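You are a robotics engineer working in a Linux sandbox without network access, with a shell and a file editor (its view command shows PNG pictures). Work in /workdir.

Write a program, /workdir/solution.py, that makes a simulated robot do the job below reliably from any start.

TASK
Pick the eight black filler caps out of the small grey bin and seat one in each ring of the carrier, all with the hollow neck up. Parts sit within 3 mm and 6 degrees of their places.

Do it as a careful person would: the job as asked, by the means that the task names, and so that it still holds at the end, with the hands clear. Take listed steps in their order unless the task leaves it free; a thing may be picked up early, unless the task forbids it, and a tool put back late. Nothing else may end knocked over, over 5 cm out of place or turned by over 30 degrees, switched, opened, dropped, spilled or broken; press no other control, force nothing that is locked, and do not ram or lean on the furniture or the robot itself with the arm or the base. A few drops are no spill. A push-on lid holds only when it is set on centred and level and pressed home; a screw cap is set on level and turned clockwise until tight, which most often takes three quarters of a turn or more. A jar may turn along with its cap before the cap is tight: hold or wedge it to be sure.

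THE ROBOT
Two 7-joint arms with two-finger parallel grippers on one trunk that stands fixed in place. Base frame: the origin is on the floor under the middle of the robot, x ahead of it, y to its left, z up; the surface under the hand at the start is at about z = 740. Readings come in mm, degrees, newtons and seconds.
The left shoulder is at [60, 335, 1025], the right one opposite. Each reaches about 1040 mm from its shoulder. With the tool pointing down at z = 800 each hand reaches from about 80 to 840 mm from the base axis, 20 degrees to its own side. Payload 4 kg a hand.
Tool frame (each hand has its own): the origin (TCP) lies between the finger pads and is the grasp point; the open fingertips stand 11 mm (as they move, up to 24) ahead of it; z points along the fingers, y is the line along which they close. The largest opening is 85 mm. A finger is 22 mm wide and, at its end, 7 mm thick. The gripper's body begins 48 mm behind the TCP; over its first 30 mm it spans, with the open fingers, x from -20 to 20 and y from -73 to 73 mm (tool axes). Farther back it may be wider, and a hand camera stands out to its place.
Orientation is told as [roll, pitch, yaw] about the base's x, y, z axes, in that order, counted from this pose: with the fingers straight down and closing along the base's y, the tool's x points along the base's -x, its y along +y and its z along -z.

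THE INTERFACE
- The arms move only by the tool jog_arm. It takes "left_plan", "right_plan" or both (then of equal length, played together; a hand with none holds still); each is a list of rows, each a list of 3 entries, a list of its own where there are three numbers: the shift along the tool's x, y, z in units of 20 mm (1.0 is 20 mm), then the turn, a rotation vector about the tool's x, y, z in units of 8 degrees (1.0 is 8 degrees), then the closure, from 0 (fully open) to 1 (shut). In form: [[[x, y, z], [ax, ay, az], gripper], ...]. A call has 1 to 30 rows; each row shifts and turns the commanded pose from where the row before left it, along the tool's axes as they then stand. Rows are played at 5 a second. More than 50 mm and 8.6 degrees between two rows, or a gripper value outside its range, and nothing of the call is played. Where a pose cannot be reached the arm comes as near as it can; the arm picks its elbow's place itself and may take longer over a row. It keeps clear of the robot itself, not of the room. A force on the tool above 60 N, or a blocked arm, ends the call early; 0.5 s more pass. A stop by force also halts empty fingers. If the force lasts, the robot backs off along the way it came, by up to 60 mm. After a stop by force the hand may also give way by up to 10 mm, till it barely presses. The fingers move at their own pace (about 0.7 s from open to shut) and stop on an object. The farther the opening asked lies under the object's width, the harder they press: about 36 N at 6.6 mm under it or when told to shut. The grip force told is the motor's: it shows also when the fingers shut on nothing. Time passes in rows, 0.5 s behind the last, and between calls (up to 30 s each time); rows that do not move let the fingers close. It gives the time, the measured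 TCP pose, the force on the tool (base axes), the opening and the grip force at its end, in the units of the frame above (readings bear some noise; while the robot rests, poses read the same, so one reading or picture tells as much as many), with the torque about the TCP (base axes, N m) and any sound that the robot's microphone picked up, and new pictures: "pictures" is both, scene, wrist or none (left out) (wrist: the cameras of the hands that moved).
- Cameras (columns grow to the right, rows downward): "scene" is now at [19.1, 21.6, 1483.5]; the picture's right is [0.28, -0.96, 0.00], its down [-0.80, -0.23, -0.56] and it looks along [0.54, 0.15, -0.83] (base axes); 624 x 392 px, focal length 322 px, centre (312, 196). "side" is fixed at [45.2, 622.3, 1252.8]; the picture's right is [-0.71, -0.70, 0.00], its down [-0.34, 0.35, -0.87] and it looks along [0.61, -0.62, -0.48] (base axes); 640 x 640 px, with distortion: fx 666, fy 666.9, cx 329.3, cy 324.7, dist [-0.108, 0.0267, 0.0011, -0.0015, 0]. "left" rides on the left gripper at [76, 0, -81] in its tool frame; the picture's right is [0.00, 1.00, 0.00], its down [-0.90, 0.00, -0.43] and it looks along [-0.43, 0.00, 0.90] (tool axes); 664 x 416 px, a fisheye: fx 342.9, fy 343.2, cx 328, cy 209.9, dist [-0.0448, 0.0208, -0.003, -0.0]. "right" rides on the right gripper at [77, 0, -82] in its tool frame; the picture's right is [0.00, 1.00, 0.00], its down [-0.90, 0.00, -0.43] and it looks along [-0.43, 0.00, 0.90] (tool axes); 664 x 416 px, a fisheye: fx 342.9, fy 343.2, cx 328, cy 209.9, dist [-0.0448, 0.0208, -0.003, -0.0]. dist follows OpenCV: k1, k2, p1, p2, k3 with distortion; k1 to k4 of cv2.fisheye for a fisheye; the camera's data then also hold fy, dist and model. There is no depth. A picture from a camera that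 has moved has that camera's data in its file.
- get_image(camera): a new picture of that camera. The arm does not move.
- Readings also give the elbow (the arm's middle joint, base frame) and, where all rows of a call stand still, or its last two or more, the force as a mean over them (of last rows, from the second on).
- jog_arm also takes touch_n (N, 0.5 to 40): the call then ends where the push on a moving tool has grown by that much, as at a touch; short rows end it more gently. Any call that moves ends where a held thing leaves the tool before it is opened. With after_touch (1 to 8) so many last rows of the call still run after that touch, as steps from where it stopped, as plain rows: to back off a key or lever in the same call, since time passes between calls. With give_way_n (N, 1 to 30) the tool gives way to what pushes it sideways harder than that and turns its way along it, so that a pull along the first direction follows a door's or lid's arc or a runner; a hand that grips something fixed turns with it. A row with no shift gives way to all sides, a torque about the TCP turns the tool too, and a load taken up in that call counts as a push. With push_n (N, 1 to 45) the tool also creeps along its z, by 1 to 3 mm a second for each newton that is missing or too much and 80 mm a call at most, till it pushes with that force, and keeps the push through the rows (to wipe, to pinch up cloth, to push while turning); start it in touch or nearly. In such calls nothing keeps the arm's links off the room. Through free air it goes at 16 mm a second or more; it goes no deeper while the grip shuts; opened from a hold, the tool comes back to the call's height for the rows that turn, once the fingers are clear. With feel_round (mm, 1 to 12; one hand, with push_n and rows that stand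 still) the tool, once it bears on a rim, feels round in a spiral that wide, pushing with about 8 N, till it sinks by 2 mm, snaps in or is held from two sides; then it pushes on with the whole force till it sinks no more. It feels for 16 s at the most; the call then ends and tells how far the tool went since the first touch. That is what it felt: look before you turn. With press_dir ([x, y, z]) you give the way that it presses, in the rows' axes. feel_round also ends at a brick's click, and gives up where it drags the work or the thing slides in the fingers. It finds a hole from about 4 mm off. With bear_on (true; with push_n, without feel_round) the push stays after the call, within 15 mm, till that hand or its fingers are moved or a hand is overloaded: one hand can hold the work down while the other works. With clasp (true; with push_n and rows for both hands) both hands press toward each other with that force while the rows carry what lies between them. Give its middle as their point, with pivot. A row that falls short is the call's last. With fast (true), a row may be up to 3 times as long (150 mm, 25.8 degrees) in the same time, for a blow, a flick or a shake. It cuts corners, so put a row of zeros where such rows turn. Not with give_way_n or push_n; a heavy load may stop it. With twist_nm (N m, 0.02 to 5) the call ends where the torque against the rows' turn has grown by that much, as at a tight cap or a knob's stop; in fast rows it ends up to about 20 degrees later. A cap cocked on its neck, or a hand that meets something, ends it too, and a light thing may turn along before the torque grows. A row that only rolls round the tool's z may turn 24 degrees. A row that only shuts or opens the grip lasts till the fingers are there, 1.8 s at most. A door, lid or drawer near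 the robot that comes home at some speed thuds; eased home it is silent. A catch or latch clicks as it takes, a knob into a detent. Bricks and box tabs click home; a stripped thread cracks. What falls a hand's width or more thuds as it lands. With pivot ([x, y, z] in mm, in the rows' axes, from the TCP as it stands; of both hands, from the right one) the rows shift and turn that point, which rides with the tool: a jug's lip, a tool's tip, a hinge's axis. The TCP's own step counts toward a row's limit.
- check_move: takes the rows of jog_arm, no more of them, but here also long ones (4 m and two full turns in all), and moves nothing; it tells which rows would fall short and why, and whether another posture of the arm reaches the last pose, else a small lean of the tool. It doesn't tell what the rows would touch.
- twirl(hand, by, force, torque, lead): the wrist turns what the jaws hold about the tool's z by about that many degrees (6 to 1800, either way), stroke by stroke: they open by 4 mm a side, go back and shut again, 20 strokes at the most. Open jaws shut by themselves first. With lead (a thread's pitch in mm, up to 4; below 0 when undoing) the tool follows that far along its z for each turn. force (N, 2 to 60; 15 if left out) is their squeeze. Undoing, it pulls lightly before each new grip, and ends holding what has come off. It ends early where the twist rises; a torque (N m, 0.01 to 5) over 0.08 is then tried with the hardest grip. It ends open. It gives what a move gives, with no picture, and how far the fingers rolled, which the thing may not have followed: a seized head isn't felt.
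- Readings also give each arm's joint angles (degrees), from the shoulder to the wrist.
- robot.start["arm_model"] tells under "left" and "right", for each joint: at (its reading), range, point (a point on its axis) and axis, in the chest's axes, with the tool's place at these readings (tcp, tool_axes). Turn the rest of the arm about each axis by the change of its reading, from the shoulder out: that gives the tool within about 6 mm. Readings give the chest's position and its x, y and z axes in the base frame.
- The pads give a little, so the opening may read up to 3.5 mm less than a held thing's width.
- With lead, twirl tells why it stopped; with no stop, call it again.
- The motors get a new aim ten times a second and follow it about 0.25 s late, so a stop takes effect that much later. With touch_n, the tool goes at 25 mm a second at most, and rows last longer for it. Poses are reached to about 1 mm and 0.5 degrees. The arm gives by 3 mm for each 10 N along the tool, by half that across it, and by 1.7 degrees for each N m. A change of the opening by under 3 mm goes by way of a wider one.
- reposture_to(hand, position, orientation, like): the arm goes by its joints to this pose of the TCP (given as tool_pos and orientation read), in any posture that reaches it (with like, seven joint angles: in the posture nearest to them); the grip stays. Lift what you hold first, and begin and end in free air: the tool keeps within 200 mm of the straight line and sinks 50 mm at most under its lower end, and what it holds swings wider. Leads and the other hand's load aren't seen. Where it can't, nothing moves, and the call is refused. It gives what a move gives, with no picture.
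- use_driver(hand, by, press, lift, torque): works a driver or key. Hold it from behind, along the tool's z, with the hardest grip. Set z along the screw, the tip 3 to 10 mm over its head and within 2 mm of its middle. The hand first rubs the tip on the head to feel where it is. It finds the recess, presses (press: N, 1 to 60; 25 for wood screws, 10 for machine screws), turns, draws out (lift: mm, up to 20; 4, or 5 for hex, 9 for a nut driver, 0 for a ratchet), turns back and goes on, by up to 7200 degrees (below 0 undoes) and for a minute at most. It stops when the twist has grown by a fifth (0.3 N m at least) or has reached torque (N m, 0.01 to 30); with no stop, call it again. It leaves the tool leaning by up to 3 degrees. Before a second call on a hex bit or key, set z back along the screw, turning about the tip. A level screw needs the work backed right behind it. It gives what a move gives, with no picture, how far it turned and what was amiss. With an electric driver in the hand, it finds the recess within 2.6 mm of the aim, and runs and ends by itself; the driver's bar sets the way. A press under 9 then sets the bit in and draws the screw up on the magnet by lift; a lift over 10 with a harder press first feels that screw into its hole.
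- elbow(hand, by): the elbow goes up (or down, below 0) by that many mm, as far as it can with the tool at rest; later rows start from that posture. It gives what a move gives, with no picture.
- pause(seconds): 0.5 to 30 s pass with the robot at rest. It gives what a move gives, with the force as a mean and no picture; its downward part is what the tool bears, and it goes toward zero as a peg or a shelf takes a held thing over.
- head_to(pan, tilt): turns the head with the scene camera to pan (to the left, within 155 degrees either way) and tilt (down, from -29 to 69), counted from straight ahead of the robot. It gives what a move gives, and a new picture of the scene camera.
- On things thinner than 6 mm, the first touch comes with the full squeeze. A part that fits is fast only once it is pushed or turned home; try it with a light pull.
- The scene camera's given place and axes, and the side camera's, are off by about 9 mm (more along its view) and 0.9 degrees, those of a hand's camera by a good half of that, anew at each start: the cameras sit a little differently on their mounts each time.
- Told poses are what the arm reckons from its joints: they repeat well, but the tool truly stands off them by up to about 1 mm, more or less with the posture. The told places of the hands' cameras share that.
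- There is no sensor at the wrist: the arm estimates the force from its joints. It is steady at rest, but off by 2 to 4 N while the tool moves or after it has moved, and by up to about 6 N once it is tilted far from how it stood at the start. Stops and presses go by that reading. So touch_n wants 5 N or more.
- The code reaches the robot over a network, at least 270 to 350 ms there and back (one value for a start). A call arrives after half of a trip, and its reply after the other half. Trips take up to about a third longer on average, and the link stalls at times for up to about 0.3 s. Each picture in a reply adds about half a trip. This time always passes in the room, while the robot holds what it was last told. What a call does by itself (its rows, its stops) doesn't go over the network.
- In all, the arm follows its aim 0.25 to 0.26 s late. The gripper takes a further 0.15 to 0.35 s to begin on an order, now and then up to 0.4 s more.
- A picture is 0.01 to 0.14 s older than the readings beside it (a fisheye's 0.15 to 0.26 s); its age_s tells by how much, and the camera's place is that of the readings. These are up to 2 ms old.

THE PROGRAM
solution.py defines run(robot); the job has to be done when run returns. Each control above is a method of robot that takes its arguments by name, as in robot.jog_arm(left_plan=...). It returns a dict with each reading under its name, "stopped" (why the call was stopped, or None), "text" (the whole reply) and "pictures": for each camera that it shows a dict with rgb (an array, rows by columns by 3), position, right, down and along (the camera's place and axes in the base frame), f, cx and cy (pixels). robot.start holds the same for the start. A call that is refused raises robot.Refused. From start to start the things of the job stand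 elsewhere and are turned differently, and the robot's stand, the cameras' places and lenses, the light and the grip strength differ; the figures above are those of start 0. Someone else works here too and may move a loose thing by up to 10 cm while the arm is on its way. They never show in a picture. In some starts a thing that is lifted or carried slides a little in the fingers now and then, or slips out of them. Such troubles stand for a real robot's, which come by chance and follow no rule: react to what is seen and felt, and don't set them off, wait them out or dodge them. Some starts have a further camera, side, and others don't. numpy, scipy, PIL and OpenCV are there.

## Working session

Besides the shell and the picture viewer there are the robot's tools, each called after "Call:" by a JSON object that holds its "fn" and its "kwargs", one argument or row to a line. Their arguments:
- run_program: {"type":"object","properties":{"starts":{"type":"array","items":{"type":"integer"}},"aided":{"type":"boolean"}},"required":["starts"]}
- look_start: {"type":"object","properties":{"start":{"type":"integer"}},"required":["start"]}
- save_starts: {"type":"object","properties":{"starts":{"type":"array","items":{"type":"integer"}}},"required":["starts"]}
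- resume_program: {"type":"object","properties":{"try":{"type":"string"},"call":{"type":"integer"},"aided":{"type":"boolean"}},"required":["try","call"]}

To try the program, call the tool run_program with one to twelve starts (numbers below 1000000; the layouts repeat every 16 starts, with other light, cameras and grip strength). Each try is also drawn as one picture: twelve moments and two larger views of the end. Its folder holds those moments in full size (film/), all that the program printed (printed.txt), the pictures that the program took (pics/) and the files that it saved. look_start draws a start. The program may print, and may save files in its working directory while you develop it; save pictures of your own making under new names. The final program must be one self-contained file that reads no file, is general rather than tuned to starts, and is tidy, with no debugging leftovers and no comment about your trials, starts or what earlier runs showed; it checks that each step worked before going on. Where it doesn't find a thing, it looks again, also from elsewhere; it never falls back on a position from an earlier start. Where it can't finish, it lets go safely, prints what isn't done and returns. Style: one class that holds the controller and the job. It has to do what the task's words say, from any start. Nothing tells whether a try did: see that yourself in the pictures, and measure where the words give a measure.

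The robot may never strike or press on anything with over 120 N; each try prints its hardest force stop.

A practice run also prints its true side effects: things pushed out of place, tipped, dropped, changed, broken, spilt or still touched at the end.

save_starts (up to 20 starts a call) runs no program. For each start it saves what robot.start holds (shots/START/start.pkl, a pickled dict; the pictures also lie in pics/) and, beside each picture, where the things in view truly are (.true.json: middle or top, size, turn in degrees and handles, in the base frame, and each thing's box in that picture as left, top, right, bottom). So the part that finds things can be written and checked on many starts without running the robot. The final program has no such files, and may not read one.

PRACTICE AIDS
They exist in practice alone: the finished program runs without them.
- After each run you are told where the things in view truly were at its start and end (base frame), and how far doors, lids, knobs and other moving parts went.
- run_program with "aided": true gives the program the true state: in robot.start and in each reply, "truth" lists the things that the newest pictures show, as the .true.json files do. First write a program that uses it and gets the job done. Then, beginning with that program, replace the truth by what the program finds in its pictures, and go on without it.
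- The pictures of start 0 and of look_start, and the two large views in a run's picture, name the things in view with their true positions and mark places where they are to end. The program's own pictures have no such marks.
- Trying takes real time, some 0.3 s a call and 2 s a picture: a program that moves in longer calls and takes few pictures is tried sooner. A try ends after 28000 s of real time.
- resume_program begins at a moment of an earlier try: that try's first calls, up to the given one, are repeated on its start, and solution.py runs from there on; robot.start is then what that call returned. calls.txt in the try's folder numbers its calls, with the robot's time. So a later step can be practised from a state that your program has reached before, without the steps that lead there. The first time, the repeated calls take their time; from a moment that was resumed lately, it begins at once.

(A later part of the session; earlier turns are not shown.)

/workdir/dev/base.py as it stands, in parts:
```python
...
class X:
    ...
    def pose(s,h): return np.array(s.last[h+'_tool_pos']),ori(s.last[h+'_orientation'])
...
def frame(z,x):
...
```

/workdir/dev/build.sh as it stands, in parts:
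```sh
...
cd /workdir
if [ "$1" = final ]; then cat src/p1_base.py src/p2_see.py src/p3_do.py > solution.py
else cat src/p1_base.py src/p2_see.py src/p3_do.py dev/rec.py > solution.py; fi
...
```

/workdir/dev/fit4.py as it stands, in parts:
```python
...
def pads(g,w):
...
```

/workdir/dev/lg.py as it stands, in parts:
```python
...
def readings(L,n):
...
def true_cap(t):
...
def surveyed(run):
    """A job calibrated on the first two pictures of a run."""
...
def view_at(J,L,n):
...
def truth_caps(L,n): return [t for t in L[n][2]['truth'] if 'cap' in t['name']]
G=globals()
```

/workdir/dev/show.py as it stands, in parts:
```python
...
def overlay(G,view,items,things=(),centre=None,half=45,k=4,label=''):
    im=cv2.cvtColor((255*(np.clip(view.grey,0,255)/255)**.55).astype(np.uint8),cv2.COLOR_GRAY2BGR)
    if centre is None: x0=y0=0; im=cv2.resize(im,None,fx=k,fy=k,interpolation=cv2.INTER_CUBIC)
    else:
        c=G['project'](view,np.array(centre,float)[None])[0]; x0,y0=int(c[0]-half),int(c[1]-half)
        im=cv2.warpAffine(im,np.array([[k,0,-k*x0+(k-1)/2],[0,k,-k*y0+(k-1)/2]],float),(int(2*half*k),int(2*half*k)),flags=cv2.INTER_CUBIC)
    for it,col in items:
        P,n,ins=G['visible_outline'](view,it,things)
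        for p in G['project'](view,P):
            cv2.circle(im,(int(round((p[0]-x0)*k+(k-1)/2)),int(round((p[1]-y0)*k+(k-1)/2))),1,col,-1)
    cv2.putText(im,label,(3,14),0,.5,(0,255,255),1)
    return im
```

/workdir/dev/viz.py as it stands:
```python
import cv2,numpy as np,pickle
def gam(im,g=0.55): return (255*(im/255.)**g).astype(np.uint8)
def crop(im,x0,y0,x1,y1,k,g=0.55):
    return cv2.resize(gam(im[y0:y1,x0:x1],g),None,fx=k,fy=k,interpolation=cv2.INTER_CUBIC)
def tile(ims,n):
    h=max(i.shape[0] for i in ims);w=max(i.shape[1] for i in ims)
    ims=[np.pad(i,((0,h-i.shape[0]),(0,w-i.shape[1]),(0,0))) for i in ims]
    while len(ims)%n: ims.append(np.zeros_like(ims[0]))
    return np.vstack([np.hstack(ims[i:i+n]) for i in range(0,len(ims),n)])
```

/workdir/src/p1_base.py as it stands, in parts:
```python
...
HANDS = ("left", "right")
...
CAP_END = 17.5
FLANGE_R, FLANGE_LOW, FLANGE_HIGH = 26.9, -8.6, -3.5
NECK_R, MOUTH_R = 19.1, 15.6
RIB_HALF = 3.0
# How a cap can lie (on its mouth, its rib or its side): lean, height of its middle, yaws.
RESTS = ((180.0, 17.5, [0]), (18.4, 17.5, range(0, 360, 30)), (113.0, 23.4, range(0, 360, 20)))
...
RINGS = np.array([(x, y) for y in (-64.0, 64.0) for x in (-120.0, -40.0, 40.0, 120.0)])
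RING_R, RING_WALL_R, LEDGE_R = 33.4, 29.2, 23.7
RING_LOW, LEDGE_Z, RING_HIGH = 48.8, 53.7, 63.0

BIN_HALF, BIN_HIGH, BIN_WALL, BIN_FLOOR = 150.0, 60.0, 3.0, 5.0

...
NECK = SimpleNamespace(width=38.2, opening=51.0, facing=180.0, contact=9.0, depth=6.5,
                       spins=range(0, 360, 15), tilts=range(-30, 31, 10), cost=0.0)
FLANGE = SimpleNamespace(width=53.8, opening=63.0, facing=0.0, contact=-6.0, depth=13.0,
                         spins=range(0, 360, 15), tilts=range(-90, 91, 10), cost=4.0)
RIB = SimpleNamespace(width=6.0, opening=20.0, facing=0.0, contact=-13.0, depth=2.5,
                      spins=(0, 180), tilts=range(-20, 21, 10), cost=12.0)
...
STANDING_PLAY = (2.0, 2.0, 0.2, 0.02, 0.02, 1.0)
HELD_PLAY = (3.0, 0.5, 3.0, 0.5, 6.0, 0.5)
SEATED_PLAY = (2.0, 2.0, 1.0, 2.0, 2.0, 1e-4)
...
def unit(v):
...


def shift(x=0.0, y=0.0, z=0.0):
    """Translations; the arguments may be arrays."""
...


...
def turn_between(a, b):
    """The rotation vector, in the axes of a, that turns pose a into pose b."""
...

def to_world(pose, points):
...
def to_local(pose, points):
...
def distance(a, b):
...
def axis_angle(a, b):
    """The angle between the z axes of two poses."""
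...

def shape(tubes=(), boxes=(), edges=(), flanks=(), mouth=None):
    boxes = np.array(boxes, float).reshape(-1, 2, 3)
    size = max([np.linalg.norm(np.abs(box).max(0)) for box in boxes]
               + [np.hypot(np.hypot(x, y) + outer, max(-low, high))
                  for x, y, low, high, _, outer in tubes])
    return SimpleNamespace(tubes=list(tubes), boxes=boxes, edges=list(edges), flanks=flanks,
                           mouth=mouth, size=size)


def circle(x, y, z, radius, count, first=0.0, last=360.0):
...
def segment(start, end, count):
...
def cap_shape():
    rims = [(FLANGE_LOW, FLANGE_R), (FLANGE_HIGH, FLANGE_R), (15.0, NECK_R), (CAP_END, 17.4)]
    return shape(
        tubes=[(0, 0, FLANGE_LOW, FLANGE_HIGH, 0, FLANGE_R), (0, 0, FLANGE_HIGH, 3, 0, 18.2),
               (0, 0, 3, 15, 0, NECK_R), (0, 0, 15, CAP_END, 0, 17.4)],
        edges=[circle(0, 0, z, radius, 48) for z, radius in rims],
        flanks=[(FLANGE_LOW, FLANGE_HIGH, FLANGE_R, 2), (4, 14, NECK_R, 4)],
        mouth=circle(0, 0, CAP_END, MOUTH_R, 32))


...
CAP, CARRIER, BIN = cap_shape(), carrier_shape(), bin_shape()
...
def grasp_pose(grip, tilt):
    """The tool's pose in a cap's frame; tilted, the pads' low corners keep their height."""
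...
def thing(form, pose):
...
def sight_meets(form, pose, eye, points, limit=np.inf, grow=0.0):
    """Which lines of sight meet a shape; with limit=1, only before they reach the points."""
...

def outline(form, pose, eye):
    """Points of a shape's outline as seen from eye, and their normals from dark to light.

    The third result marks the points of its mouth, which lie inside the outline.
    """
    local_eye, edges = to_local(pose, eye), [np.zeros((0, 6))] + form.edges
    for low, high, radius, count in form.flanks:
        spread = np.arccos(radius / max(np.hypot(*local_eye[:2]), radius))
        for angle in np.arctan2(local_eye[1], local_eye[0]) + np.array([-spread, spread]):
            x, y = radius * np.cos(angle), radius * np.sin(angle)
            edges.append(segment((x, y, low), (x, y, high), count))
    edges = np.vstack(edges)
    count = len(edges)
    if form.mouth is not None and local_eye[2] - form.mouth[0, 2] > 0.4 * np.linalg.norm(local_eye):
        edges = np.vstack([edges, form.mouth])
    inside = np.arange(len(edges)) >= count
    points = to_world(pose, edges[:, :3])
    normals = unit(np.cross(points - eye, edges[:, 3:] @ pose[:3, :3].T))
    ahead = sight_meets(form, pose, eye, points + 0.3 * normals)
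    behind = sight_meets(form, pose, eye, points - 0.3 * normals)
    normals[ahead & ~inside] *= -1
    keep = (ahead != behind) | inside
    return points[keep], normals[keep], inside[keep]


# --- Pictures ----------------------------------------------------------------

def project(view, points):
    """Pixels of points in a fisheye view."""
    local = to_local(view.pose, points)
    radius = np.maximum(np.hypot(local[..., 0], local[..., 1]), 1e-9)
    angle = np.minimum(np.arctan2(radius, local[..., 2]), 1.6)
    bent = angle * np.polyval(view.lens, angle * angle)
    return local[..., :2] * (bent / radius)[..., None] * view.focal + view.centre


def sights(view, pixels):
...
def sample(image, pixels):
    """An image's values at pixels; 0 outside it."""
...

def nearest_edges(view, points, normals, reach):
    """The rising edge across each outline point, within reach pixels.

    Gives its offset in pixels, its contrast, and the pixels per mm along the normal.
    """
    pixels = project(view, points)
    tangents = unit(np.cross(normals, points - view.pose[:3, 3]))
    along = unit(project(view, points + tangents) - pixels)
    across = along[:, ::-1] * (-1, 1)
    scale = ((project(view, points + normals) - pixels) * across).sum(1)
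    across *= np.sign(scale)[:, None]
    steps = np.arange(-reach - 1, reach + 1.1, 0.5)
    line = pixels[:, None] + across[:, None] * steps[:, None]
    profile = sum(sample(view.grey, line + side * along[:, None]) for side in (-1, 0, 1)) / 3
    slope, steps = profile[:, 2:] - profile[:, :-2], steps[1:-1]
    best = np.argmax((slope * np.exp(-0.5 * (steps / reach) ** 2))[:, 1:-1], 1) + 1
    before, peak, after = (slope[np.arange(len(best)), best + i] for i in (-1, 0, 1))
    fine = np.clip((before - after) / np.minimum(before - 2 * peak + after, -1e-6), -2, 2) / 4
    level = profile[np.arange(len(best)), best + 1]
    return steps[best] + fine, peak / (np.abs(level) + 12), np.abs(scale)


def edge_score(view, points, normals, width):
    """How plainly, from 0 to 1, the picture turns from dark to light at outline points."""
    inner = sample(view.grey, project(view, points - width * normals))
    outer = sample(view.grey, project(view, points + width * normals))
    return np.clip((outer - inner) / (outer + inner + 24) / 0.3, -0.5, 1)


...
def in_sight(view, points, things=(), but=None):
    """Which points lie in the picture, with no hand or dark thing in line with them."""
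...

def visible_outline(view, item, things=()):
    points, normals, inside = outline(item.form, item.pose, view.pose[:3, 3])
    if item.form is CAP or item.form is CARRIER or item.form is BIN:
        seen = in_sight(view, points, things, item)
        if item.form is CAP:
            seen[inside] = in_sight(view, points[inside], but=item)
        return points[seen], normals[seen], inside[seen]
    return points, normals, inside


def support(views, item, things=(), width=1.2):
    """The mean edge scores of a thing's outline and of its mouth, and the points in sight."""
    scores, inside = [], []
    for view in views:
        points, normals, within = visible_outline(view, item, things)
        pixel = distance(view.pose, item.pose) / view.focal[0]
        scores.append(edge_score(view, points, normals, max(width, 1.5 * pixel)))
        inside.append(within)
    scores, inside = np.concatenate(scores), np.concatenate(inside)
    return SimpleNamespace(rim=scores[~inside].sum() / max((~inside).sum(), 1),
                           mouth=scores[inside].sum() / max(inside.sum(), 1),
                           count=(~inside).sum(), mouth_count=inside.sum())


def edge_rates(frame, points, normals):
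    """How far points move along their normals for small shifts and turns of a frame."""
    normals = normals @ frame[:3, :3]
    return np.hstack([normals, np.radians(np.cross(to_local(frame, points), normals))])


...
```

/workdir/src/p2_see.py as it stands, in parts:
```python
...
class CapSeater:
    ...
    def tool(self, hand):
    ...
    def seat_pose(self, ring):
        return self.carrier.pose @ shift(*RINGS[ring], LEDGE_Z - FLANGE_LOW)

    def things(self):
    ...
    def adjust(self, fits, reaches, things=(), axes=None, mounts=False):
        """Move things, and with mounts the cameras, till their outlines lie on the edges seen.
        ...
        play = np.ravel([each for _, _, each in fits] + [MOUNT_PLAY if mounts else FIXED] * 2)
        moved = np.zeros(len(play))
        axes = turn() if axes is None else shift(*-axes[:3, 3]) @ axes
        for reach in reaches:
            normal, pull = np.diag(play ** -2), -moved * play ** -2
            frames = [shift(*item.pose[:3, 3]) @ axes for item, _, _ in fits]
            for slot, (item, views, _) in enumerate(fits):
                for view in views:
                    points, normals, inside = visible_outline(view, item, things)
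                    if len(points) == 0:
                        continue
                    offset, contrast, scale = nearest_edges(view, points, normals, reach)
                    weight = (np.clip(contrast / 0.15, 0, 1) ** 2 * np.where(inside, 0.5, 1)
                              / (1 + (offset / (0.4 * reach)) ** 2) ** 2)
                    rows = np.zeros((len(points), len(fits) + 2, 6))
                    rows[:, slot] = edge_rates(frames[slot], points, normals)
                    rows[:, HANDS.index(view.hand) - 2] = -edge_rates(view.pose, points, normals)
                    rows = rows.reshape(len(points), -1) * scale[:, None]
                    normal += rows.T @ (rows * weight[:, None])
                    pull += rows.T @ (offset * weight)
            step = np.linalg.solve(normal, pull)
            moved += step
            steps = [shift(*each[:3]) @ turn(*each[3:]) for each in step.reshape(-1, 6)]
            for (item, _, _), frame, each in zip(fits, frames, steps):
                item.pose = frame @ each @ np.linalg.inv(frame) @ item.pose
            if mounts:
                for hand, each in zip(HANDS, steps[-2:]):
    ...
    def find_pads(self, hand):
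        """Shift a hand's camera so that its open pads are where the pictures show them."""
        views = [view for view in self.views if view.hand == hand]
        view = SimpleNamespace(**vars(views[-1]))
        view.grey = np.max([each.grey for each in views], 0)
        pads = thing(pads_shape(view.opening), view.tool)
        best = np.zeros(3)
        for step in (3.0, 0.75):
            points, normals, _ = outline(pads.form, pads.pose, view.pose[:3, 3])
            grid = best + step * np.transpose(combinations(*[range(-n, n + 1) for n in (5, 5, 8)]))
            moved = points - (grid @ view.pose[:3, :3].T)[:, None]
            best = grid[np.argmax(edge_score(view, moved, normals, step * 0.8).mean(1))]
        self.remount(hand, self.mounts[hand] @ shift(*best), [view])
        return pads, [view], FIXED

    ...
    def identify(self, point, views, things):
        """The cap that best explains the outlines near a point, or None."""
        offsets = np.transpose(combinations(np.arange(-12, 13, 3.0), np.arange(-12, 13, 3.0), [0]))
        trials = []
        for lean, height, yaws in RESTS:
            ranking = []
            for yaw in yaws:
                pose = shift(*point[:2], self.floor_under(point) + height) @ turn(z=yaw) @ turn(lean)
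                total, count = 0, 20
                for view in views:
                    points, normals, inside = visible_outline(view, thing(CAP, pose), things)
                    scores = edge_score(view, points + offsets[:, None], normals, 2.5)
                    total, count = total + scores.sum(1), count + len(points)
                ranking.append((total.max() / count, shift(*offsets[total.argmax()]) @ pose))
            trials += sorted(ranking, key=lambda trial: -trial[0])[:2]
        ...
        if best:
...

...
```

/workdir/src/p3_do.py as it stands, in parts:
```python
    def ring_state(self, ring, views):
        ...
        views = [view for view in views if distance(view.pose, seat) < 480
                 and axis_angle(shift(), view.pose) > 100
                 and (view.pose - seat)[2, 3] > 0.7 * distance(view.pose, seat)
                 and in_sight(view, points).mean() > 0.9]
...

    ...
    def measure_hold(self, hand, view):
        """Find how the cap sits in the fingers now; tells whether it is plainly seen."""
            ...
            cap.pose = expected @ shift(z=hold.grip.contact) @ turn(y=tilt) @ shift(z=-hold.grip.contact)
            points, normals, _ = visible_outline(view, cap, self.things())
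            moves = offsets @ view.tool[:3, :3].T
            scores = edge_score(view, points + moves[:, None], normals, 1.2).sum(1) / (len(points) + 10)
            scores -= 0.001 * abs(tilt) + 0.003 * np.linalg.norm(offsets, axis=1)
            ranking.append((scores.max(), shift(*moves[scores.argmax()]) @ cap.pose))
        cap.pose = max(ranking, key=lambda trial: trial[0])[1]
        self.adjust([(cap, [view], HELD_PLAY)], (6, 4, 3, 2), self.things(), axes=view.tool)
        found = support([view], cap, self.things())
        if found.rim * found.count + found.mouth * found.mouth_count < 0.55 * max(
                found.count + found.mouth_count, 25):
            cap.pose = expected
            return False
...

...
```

View /workdir/v/a.png

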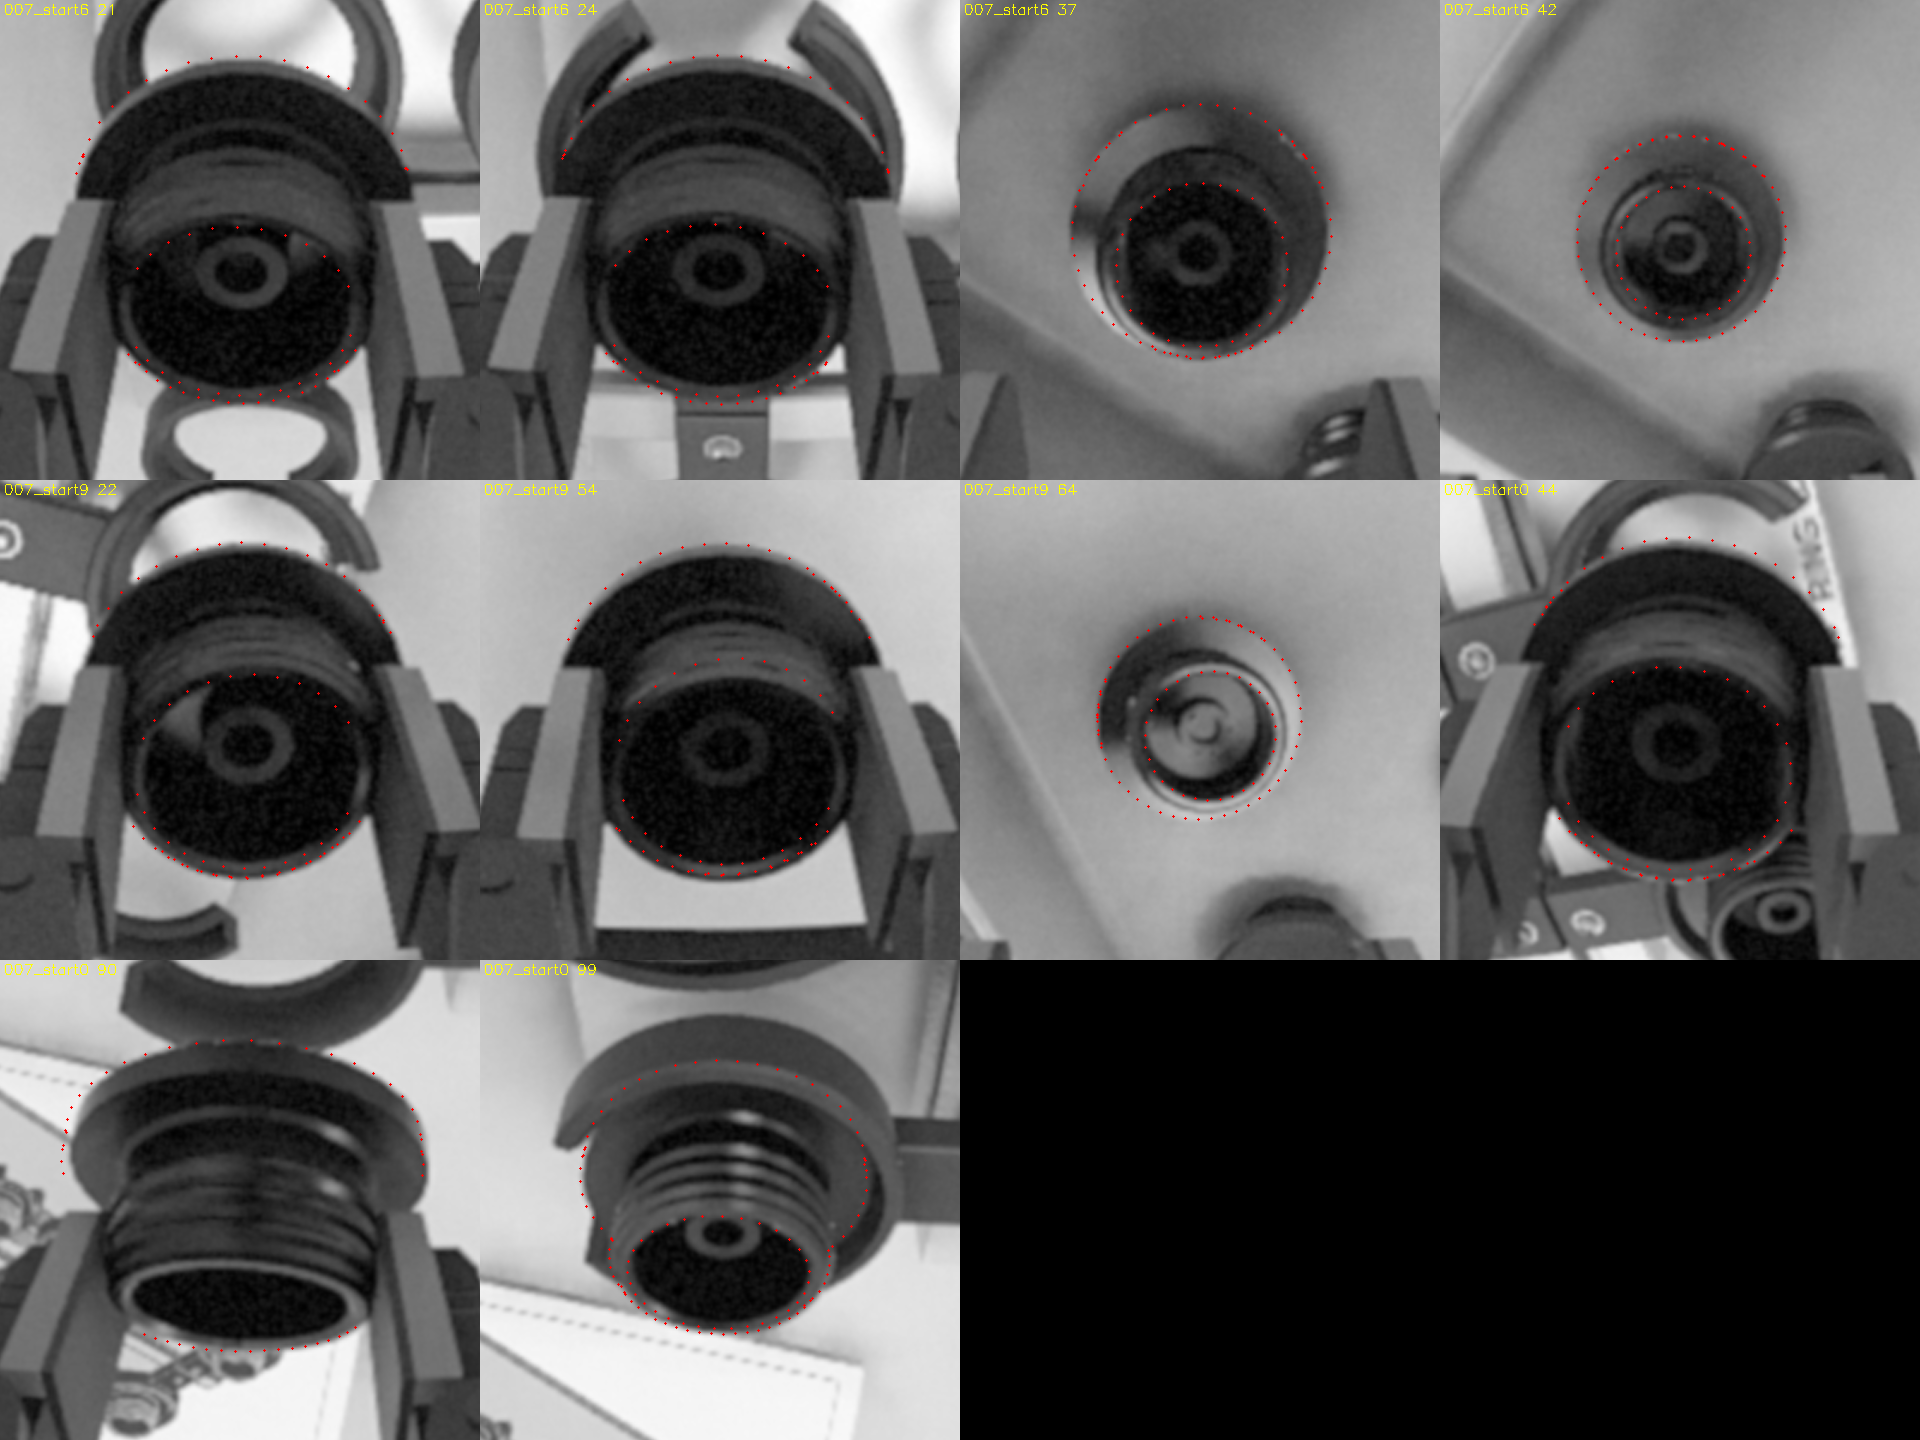

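```bash
cd /workdir && cat > /tmp/a.py <<'E'
exec(open('/workdir/dev/lg.py').read())
S=[]
for run in ('007_start0','007_start1','007_start6'):
    J,L=surveyed(run)
    ns=[n for n,e in enumerate(L) if e[0]=='get_image'][:14]
    V=[]
    for n in ns:
        v=view_at(J,L,n); v.truth=truth_caps(L,n); V.append(v)
    for t in truth_caps(L,ns[1]):
        if t['tilt']!=162: continue
        c=thing(CAP,true_cap(t))
        vs=[v for v in V if any(u['centre']==t['centre'] for u in v.truth) and distance(v.pose,c.pose)<330 and support([v],c).count>40 and support([v],c,(),2).rim>.85]
        for h in HANDS:
            w=[v for v in vs if v.hand==h]
            if len(w)<2: continue
            form=SimpleNamespace(**vars(CAP)); m=CAP.mouth; CAP.mouth=None
            J.adjust([(c,w,(2,2,1,.5,.5,2))],(4,3,2,2),[J.bin]); CAP.mouth=m
            S+=[(v,c.pose.copy()) for v in w]
print(len(S))
def scan(zs,rs,sign,width,sides=False):
    out=np.zeros((len(zs),len(rs)))
    for i,z in enumerate(zs):
        for j,r in enumerate(rs):
            e=circle(0,0,z,r,32); tot=[];
            for v,P in S:
                eye=to_local(P,v.pose[:3,3]); k=(17.5-z)/(eye[2]-z); at=e[:,:2]+(eye[:2]-e[:,:2])*k
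                ok=np.hypot(*at.T)<(14 if z<15.5 and r<12 else 99)
                pts=to_world(P,e[:,:3]); n=unit(np.cross(pts-v.pose[:3,3],e[:,3:]@P[:3,:3].T))
                a=sample(v.grey,project(v,pts-width*n)); b=sample(v.grey,project(v,pts+width*n))
                tot+=list((sign*(b-a)/(a+b+10))[ok])
            out[i,j]=np.mean(tot) if len(tot)>50 else -1
    i,j=np.unravel_index(out.argmax(),out.shape); return zs[i],rs[j],out.max().round(3)
print('boss outer',scan(np.arange(-4,15,.5),np.arange(5,9,.25),-1,.5))
print('boss inner',scan(np.arange(-4,15,.5),np.arange(2,5.5,.25),1,.5))
print('mouth',scan(np.arange(15.5,19.1,.25),np.arange(14,17,.2),1,.5))
E
python3 /tmp/a.py
```

```text
55
boss outer (np.float64(7.5), np.float64(7.0), np.float64(0.356))
boss inner (np.float64(7.5), np.float64(3.5), np.float64(0.379))
mouth (np.float64(16.25), np.float64(14.799999999999997), np.float64(0.359))
```

```bash
cd /workdir && python3 - <<'E'
s=open('src/p1_base.py').read()
s=s.replace('''NECK_R, MOUTH_R = 19.1, 15.6
RIB_HALF = 3.0
''','''NECK_R, MOUTH_R, MOUTH_Z = 19.1, 15.0, 16.8
BOSS_R, BORE_R, BOSS_Z = 7.0, 3.5, 7.5  # the small tube inside the neck
''')
s=s.replace('''RING_LOW, LEDGE_Z, RING_HIGH = 48.8, 53.7, 63.0
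''','''RING_LOW, LEDGE_Z, RING_HIGH = 48.8, 53.7, 63.0
SEAT_Z = 63.0  # of a seated cap's middle
''')
s=s.replace('flanks=(), mouth=None):','flanks=(), mouth=None, boss=None):').replace('mouth=mouth, size=size)','mouth=mouth, boss=boss, size=size)')
s=s.replace('''        mouth=circle(0, 0, CAP_END, MOUTH_R, 32))''','''        mouth=circle(0, 0, MOUTH_Z, MOUTH_R, 32),
        boss=np.vstack([circle(0, 0, BOSS_Z, BOSS_R, 16) * (1, 1, 1, -1, -1, -1),
                        circle(0, 0, BOSS_Z, BORE_R, 10)]))''')
a=s.index('def outline('); b=s.index('# --- Pictures')
s=s[:a]+'''def outline(form, pose, eye):
    """A shape's edges as seen from eye: points, and normals from dark to light.

    inside marks those within the silhouette, and trust tells how sharp each is.
    """
    eye, edges = to_local(pose, eye), [np.zeros((0, 6))] + form.edges
    for low, high, radius, count in form.flanks:
        spread = np.arccos(radius / max(np.hypot(*eye[:2]), radius))
        for angle in np.arctan2(eye[1], eye[0]) + np.array([-spread, spread]):
            x, y = radius * np.cos(angle), radius * np.sin(angle)
            edges.append(segment((x, y, low), (x, y, high), count))
    parts = [np.vstack(edges)]
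    if form.mouth is not None and eye[2] - form.mouth[0, 2] > 0.3 * np.linalg.norm(eye):
        parts.append(form.mouth)
        if form.boss is not None:
            at_mouth = form.boss[:, :2] + eye[:2] * (MOUTH_Z - BOSS_Z) / (eye[2] - BOSS_Z)
            parts.append(form.boss[np.linalg.norm(at_mouth, axis=1) < MOUTH_R - 2])
    edges = np.vstack(parts)
    part = np.repeat(range(len(parts)), [len(each) for each in parts])
    points, inside = edges[:, :3], part > 0
    normals = unit(np.cross(points - eye, edges[:, 3:]))
    ahead = sight_meets(form, shift(), eye, points + 0.3 * normals)
    behind = sight_meets(form, shift(), eye, points - 0.3 * normals)
    normals[ahead & ~inside] *= -1
    trust = np.ones(len(points))
    if form.boss is not None:  # a mouth seen aslant blends with the rim at its near and far side
        trust[part == 1] = np.clip(0.7 - 2 * np.abs(normals[part == 1, 2]), 0, 1)
    return selected(SimpleNamespace(points=to_world(pose, points), normals=normals @ pose[:3, :3].T,
                                    inside=inside, trust=trust), (ahead != behind) | inside)


def selected(edges, keep):
    return SimpleNamespace(**{name: values[keep] for name, values in vars(edges).items()})


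'''+s[b:]
s=s.replace('''def nearest_edges(view, points, normals, reach):''','''def nearest_edges(view, edges, reach):''').replace('''    pixels = project(view, points)
    tangents = unit(''','''    points, normals = edges.points, edges.normals
    pixels = project(view, points)
    tangents = unit(''')
s=s.replace('''def edge_score(view, points, normals, width):
    """How plainly, from 0 to 1, the picture turns from dark to light at outline points."""
    inner = sample(view.grey, project(view, points - width * normals))
    outer = sample(view.grey, project(view, points + width * normals))
''','''def edge_score(view, edges, width, moves=None):
    """How plainly, up to 1, the picture turns from dark to light at edges, for each of moves."""
    points = edges.points if moves is None else edges.points + moves[:, None]
    inner = sample(view.grey, project(view, points - width * edges.normals))
    outer = sample(view.grey, project(view, points + width * edges.normals))
''')
a=s.index('def visible_outline('); b=s.index('def edge_rates')
s=s[:a]+'''def visible_outline(view, item, things=()):
    edges = outline(item.form, item.pose, view.pose[:3, 3])
    if all(item.form is not form for form in (CAP, CARRIER, BIN)):
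        return edges
    seen = in_sight(view, edges.points, things, item)
    if item.form is CAP:
        seen[edges.inside] = in_sight(view, edges.points[edges.inside], but=item)
    return selected(edges, seen)


def support(views, item, things=(), width=1.2):
    """The mean edge scores of a thing's silhouette and of its inside, and their point counts."""
    scores, inside = [], []
    for view in views:
        edges = visible_outline(view, item, things)
        pixel = distance(view.pose, item.pose) / view.focal[0]
        scores.append(edge_score(view, edges, max(width, 1.5 * pixel)))
        inside.append(edges.inside)
    scores, inside = np.concatenate(scores), np.concatenate(inside)
    return SimpleNamespace(rim=scores[~inside].sum() / max((~inside).sum(), 1),
                           mouth=scores[inside].sum() / max(inside.sum(), 1),
                           both=scores.sum() / max(len(scores), 25),
                           count=(~inside).sum(), mouth_count=inside.sum())


'''+s[b:]
s=s.replace('''def edge_rates(frame, points, normals):
    """How far points move along their normals for small shifts and turns of a frame."""
    normals = normals @ frame[:3, :3]
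    return np.hstack([normals, np.radians(np.cross(to_local(frame, points), normals))])''','''def edge_rates(frame, edges):
    """How far edges move along their normals for small shifts and turns of a frame."""
    normals = edges.normals @ frame[:3, :3]
    return np.hstack([normals, np.radians(np.cross(to_local(frame, edges.points), normals))])''')
s=s.replace('HELD_PLAY = (3.0, 0.5, 3.0, 0.5, 6.0, 0.5)','HELD_PLAY = (2.0, 0.5, 2.0, 0.5, 4.0, 0.5)')
open('src/p1_base.py','w').write(s)

s=open('src/p2_see.py').read()
s=s.replace('shift(*RINGS[ring], LEDGE_Z - FLANGE_LOW)','shift(*RINGS[ring], SEAT_Z)')
s=s.replace('''                    points, normals, inside = visible_outline(view, item, things)
                    if len(points) == 0:
                        continue
                    offset, contrast, scale = nearest_edges(view, points, normals, reach)
                    weight = (np.clip(contrast / 0.15, 0, 1) ** 2 * np.where(inside, 0.5, 1)
                              / (1 + (offset / (0.4 * reach)) ** 2) ** 2)
                    rows = np.zeros((len(points), len(fits) + 2, 6))
                    rows[:, slot] = edge_rates(frames[slot], points, normals)
                    rows[:, HANDS.index(view.hand) - 2] = -edge_rates(view.pose, points, normals)
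                    rows = rows.reshape(len(points), -1) * scale[:, None]
''','''                    edges = visible_outline(view, item, things)
                    if len(edges.points) == 0:
                        continue
                    offset, contrast, scale = nearest_edges(view, edges, reach)
                    weight = (edges.trust * np.clip(contrast / 0.15, 0, 1) ** 2
                              / (1 + (offset / (0.4 * reach)) ** 2) ** 2)
                    rows = np.zeros((len(offset), len(fits) + 2, 6))
                    rows[:, slot] = edge_rates(frames[slot], edges)
                    rows[:, HANDS.index(view.hand) - 2] = -edge_rates(view.pose, edges)
                    rows = rows.reshape(len(offset), -1) * scale[:, None]
''')
s=s.replace('''            points, normals, _ = outline(pads.form, pads.pose, view.pose[:3, 3])
''','''            edges = outline(pads.form, pads.pose, view.pose[:3, 3])
''').replace('''            moved = points - (grid @ view.pose[:3, :3].T)[:, None]
            best = grid[np.argmax(edge_score(view, moved, normals, step * 0.8).mean(1))]
''','''            scores = edge_score(view, edges, step * 0.8, -grid @ view.pose[:3, :3].T)
            best = grid[scores.mean(1).argmax()]
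''')
s=s.replace('''                    points, normals, inside = visible_outline(view, thing(CAP, pose), things)
                    scores = edge_score(view, points + offsets[:, None], normals, 2.5)
                    total, count = total + scores.sum(1), count + len(points)
''','''                    edges = visible_outline(view, thing(CAP, pose), things)
                    scores = edge_score(view, edges, 2.2, offsets)
                    total, count = total + scores.sum(1), count + len(edges.points)
''')
open('src/p2_see.py','w').write(s)

s=open('src/p3_do.py').read()
s=s.replace('''            points, normals, _ = visible_outline(view, cap, self.things())
            moves = offsets @ view.tool[:3, :3].T
            scores = edge_score(view, points + moves[:, None], normals, 1.2).sum(1) / (len(points) + 10)
''','''            edges = visible_outline(view, cap, self.things())
            moves = offsets @ view.tool[:3, :3].T
            scores = edge_score(view, edges, 1.2, moves).sum(1) / (len(edges.points) + 10)
''').replace('''        found = support([view], cap, self.things())
        if found.rim * found.count + found.mouth * found.mouth_count < 0.55 * max(
                found.count + found.mouth_count, 25):
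''','''        if support([view], cap, self.things()).both < 0.55:
''').replace('(6, 4, 3, 2), self.things(), axes','(4, 3, 2, 2), self.things(), axes')
s=s.replace('''                 and axis_angle(shift(), view.pose) > 100
                 and (view.pose - seat)[2, 3] > 0.7 * distance(view.pose, seat)''','''                 and (view.pose - seat)[2, 3] > 0.5 * distance(view.pose, seat)''')
open('src/p3_do.py','w').write(s)
s=open('dev/show.py').read()
s=s.replace("P,n,ins=G['visible_outline'](view,it,things)","P=G['visible_outline'](view,it,things).points")
open('dev/show.py','w').write(s)
E
cat > dev/t_hold.py <<'E'
exec(open('/workdir/dev/lg.py').read())
import re
ims=[]
for run in sys.argv[1:]:
    J,L=surveyed(run); txt=open(f'/workdir/runs/{run}/printed.txt').read()
    tilt=0;w=38.2
    for line in txt.split('\n'):
        m=re.search(r'plan \w+ ([\d.]+) tilt (-?\d+)',line)
        if m: w,tilt=float(m[1]),int(m[2])
        m=re.search(r'#(\d+)\]   hold',line)
        if not m: continue
        n=int(m[1]); h=L[n][1]['camera']; op=readings(L,n)[h+'_gripper_width']
        grip=min((NECK,FLANGE,RIB),key=lambda g:abs(g.width-op))
        tl=tilt if grip.width==w else 0
        J.held={h:SimpleNamespace(grip=grip,pose=np.linalg.inv(grasp_pose(grip,tl)))}; b=J.held[h].pose
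        v=view_at(J,L,n); tc=truth_caps(L,n)
        J.caps=[thing(CAP,true_cap(t)) for t in tc if np.linalg.norm(t['centre']-v.tool[:3,3])>45]
        ok=J.measure_hold(h,v); a=J.held[h].pose; P=v.tool@a
        t=min(tc,key=lambda t:np.linalg.norm(t['centre']-P[:3,3])); f=support([v],v.held[h],J.things())
        print(run,n,w,tl,ok,(a-b)[:3,3],turn_between(b,a)[1].round(1),f'{f.rim:.2f}/{f.count} {f.mouth:.2f}/{f.mouth_count}','err',P[:3,3]-t['centre'],f"tilt {180-axis_angle(P,shift()):.1f}/{t['tilt']}")
        ims.append(show.overlay(G,v,[(v.held[h],(0,0,255))],J.things(),P[:3,3],100,1.6,f'{run} {n}'))
cv2.imwrite('/workdir/v/a.png',tile(ims[:24],6))
E
python3 dev/t_hold.py 007_start0 007_start1 007_start6 007_start9
```

```text
007_start0 21 38.2 -10 True [-1.1  0.   0.3] 1.8 1.00/33 0.97/46 err [-0.8  0.5 -0.3] tilt 178.2/180
007_start0 24 38.2 -10 True [-1.   0.1  0.1] 2.2 1.00/32 0.96/45 err [-1.3  0.4  0.1] tilt 177.1/179
007_start0 44 38.2 10 True [-0.8  0.1 -0.6] -8.1 1.00/13 0.64/56 err [-0.7  0.1  0.2] tilt 171.7/179
007_start0 47 38.2 10 True [-4.3 -0.2  4.9] -4.0 1.00/25 0.85/58 err [-2.3  0.1 -6.1] tilt 175.7/172
007_start0 67 38.2 20 True [-1.5 -0.2  2.4] -1.6 0.78/8 0.56/56 err [-2.  -0.2 -3.2] tilt 178.2/180
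007_start0 70 38.2 20 True [ 0.8 -0.1  0.5] 7.6 1.00/21 0.46/55 err [-0.5 -0.  -1.3] tilt 170.2/178
007_start0 90 38.2 -30 True [0.3 0.2 0.5] 2.6 0.97/47 0.95/31 err [ 0.9  1.1 -0.8] tilt 177.3/178
007_start0 93 38.2 -30 True [0.3 0.3 0.2] 1.2 0.91/39 0.90/32 err [ 0.7  0.6 -0.9] tilt 179.0/179
007_start1 22 38.2 0 True [-1.9  0.   0.8] -4.7 1.00/19 0.94/55 err [-1.6 -0.3 -1.1] tilt 175.2/179
007_start1 25 38.2 0 True [-1.8  0.1  0.6] -5.3 1.00/20 1.00/56 err [-1.4 -0.8 -1.1] tilt 179.7/175
007_start1 45 38.2 10 True [-0.2 -0.   0.7] -1.2 1.00/37 0.94/56 err [-0.5 -0.9 -1.4] tilt 178.7/179
007_start1 48 38.2 10 True [ 1.   0.1 -0.3] -1.4 0.91/20 0.96/56 err [0.3 0.  0.2] tilt 176.7/175
007_start6 21 38.2 0 True [-0.5  0.2  0.3] -3.5 1.00/29 0.86/52 err [-0.5 -0.4  0.1] tilt 176.4/179
007_start6 24 38.2 0 True [-0.6  0.1  0.6] -3.2 0.95/26 0.91/51 err [-0.5  0.1 -0.7] tilt 178.4/175
007_start9 22 38.2 10 True [-0.9  0.  -0.3] 2.9 1.00/37 0.74/55 err [-0.  -0.4  0.1] tilt 177.3/179
007_start9 25 38.2 10 True [-1.4  0.1 -0.2] -1.7 1.00/18 0.85/55 err [-0.9 -0.8 -1.1] tilt 177.0/175
007_start9 51 38.2 10 True [-0.3  0.1 -1.1] 0.9 0.99/35 0.89/55 err [-0.2  0.1  0.2] tilt 174.5/172
007_start9 54 38.2 10 True [-0.1  0.1 -1.3] -0.7 1.00/52 0.71/55 err [-0.3 -0.3  1.2] tilt 179.6/175
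```

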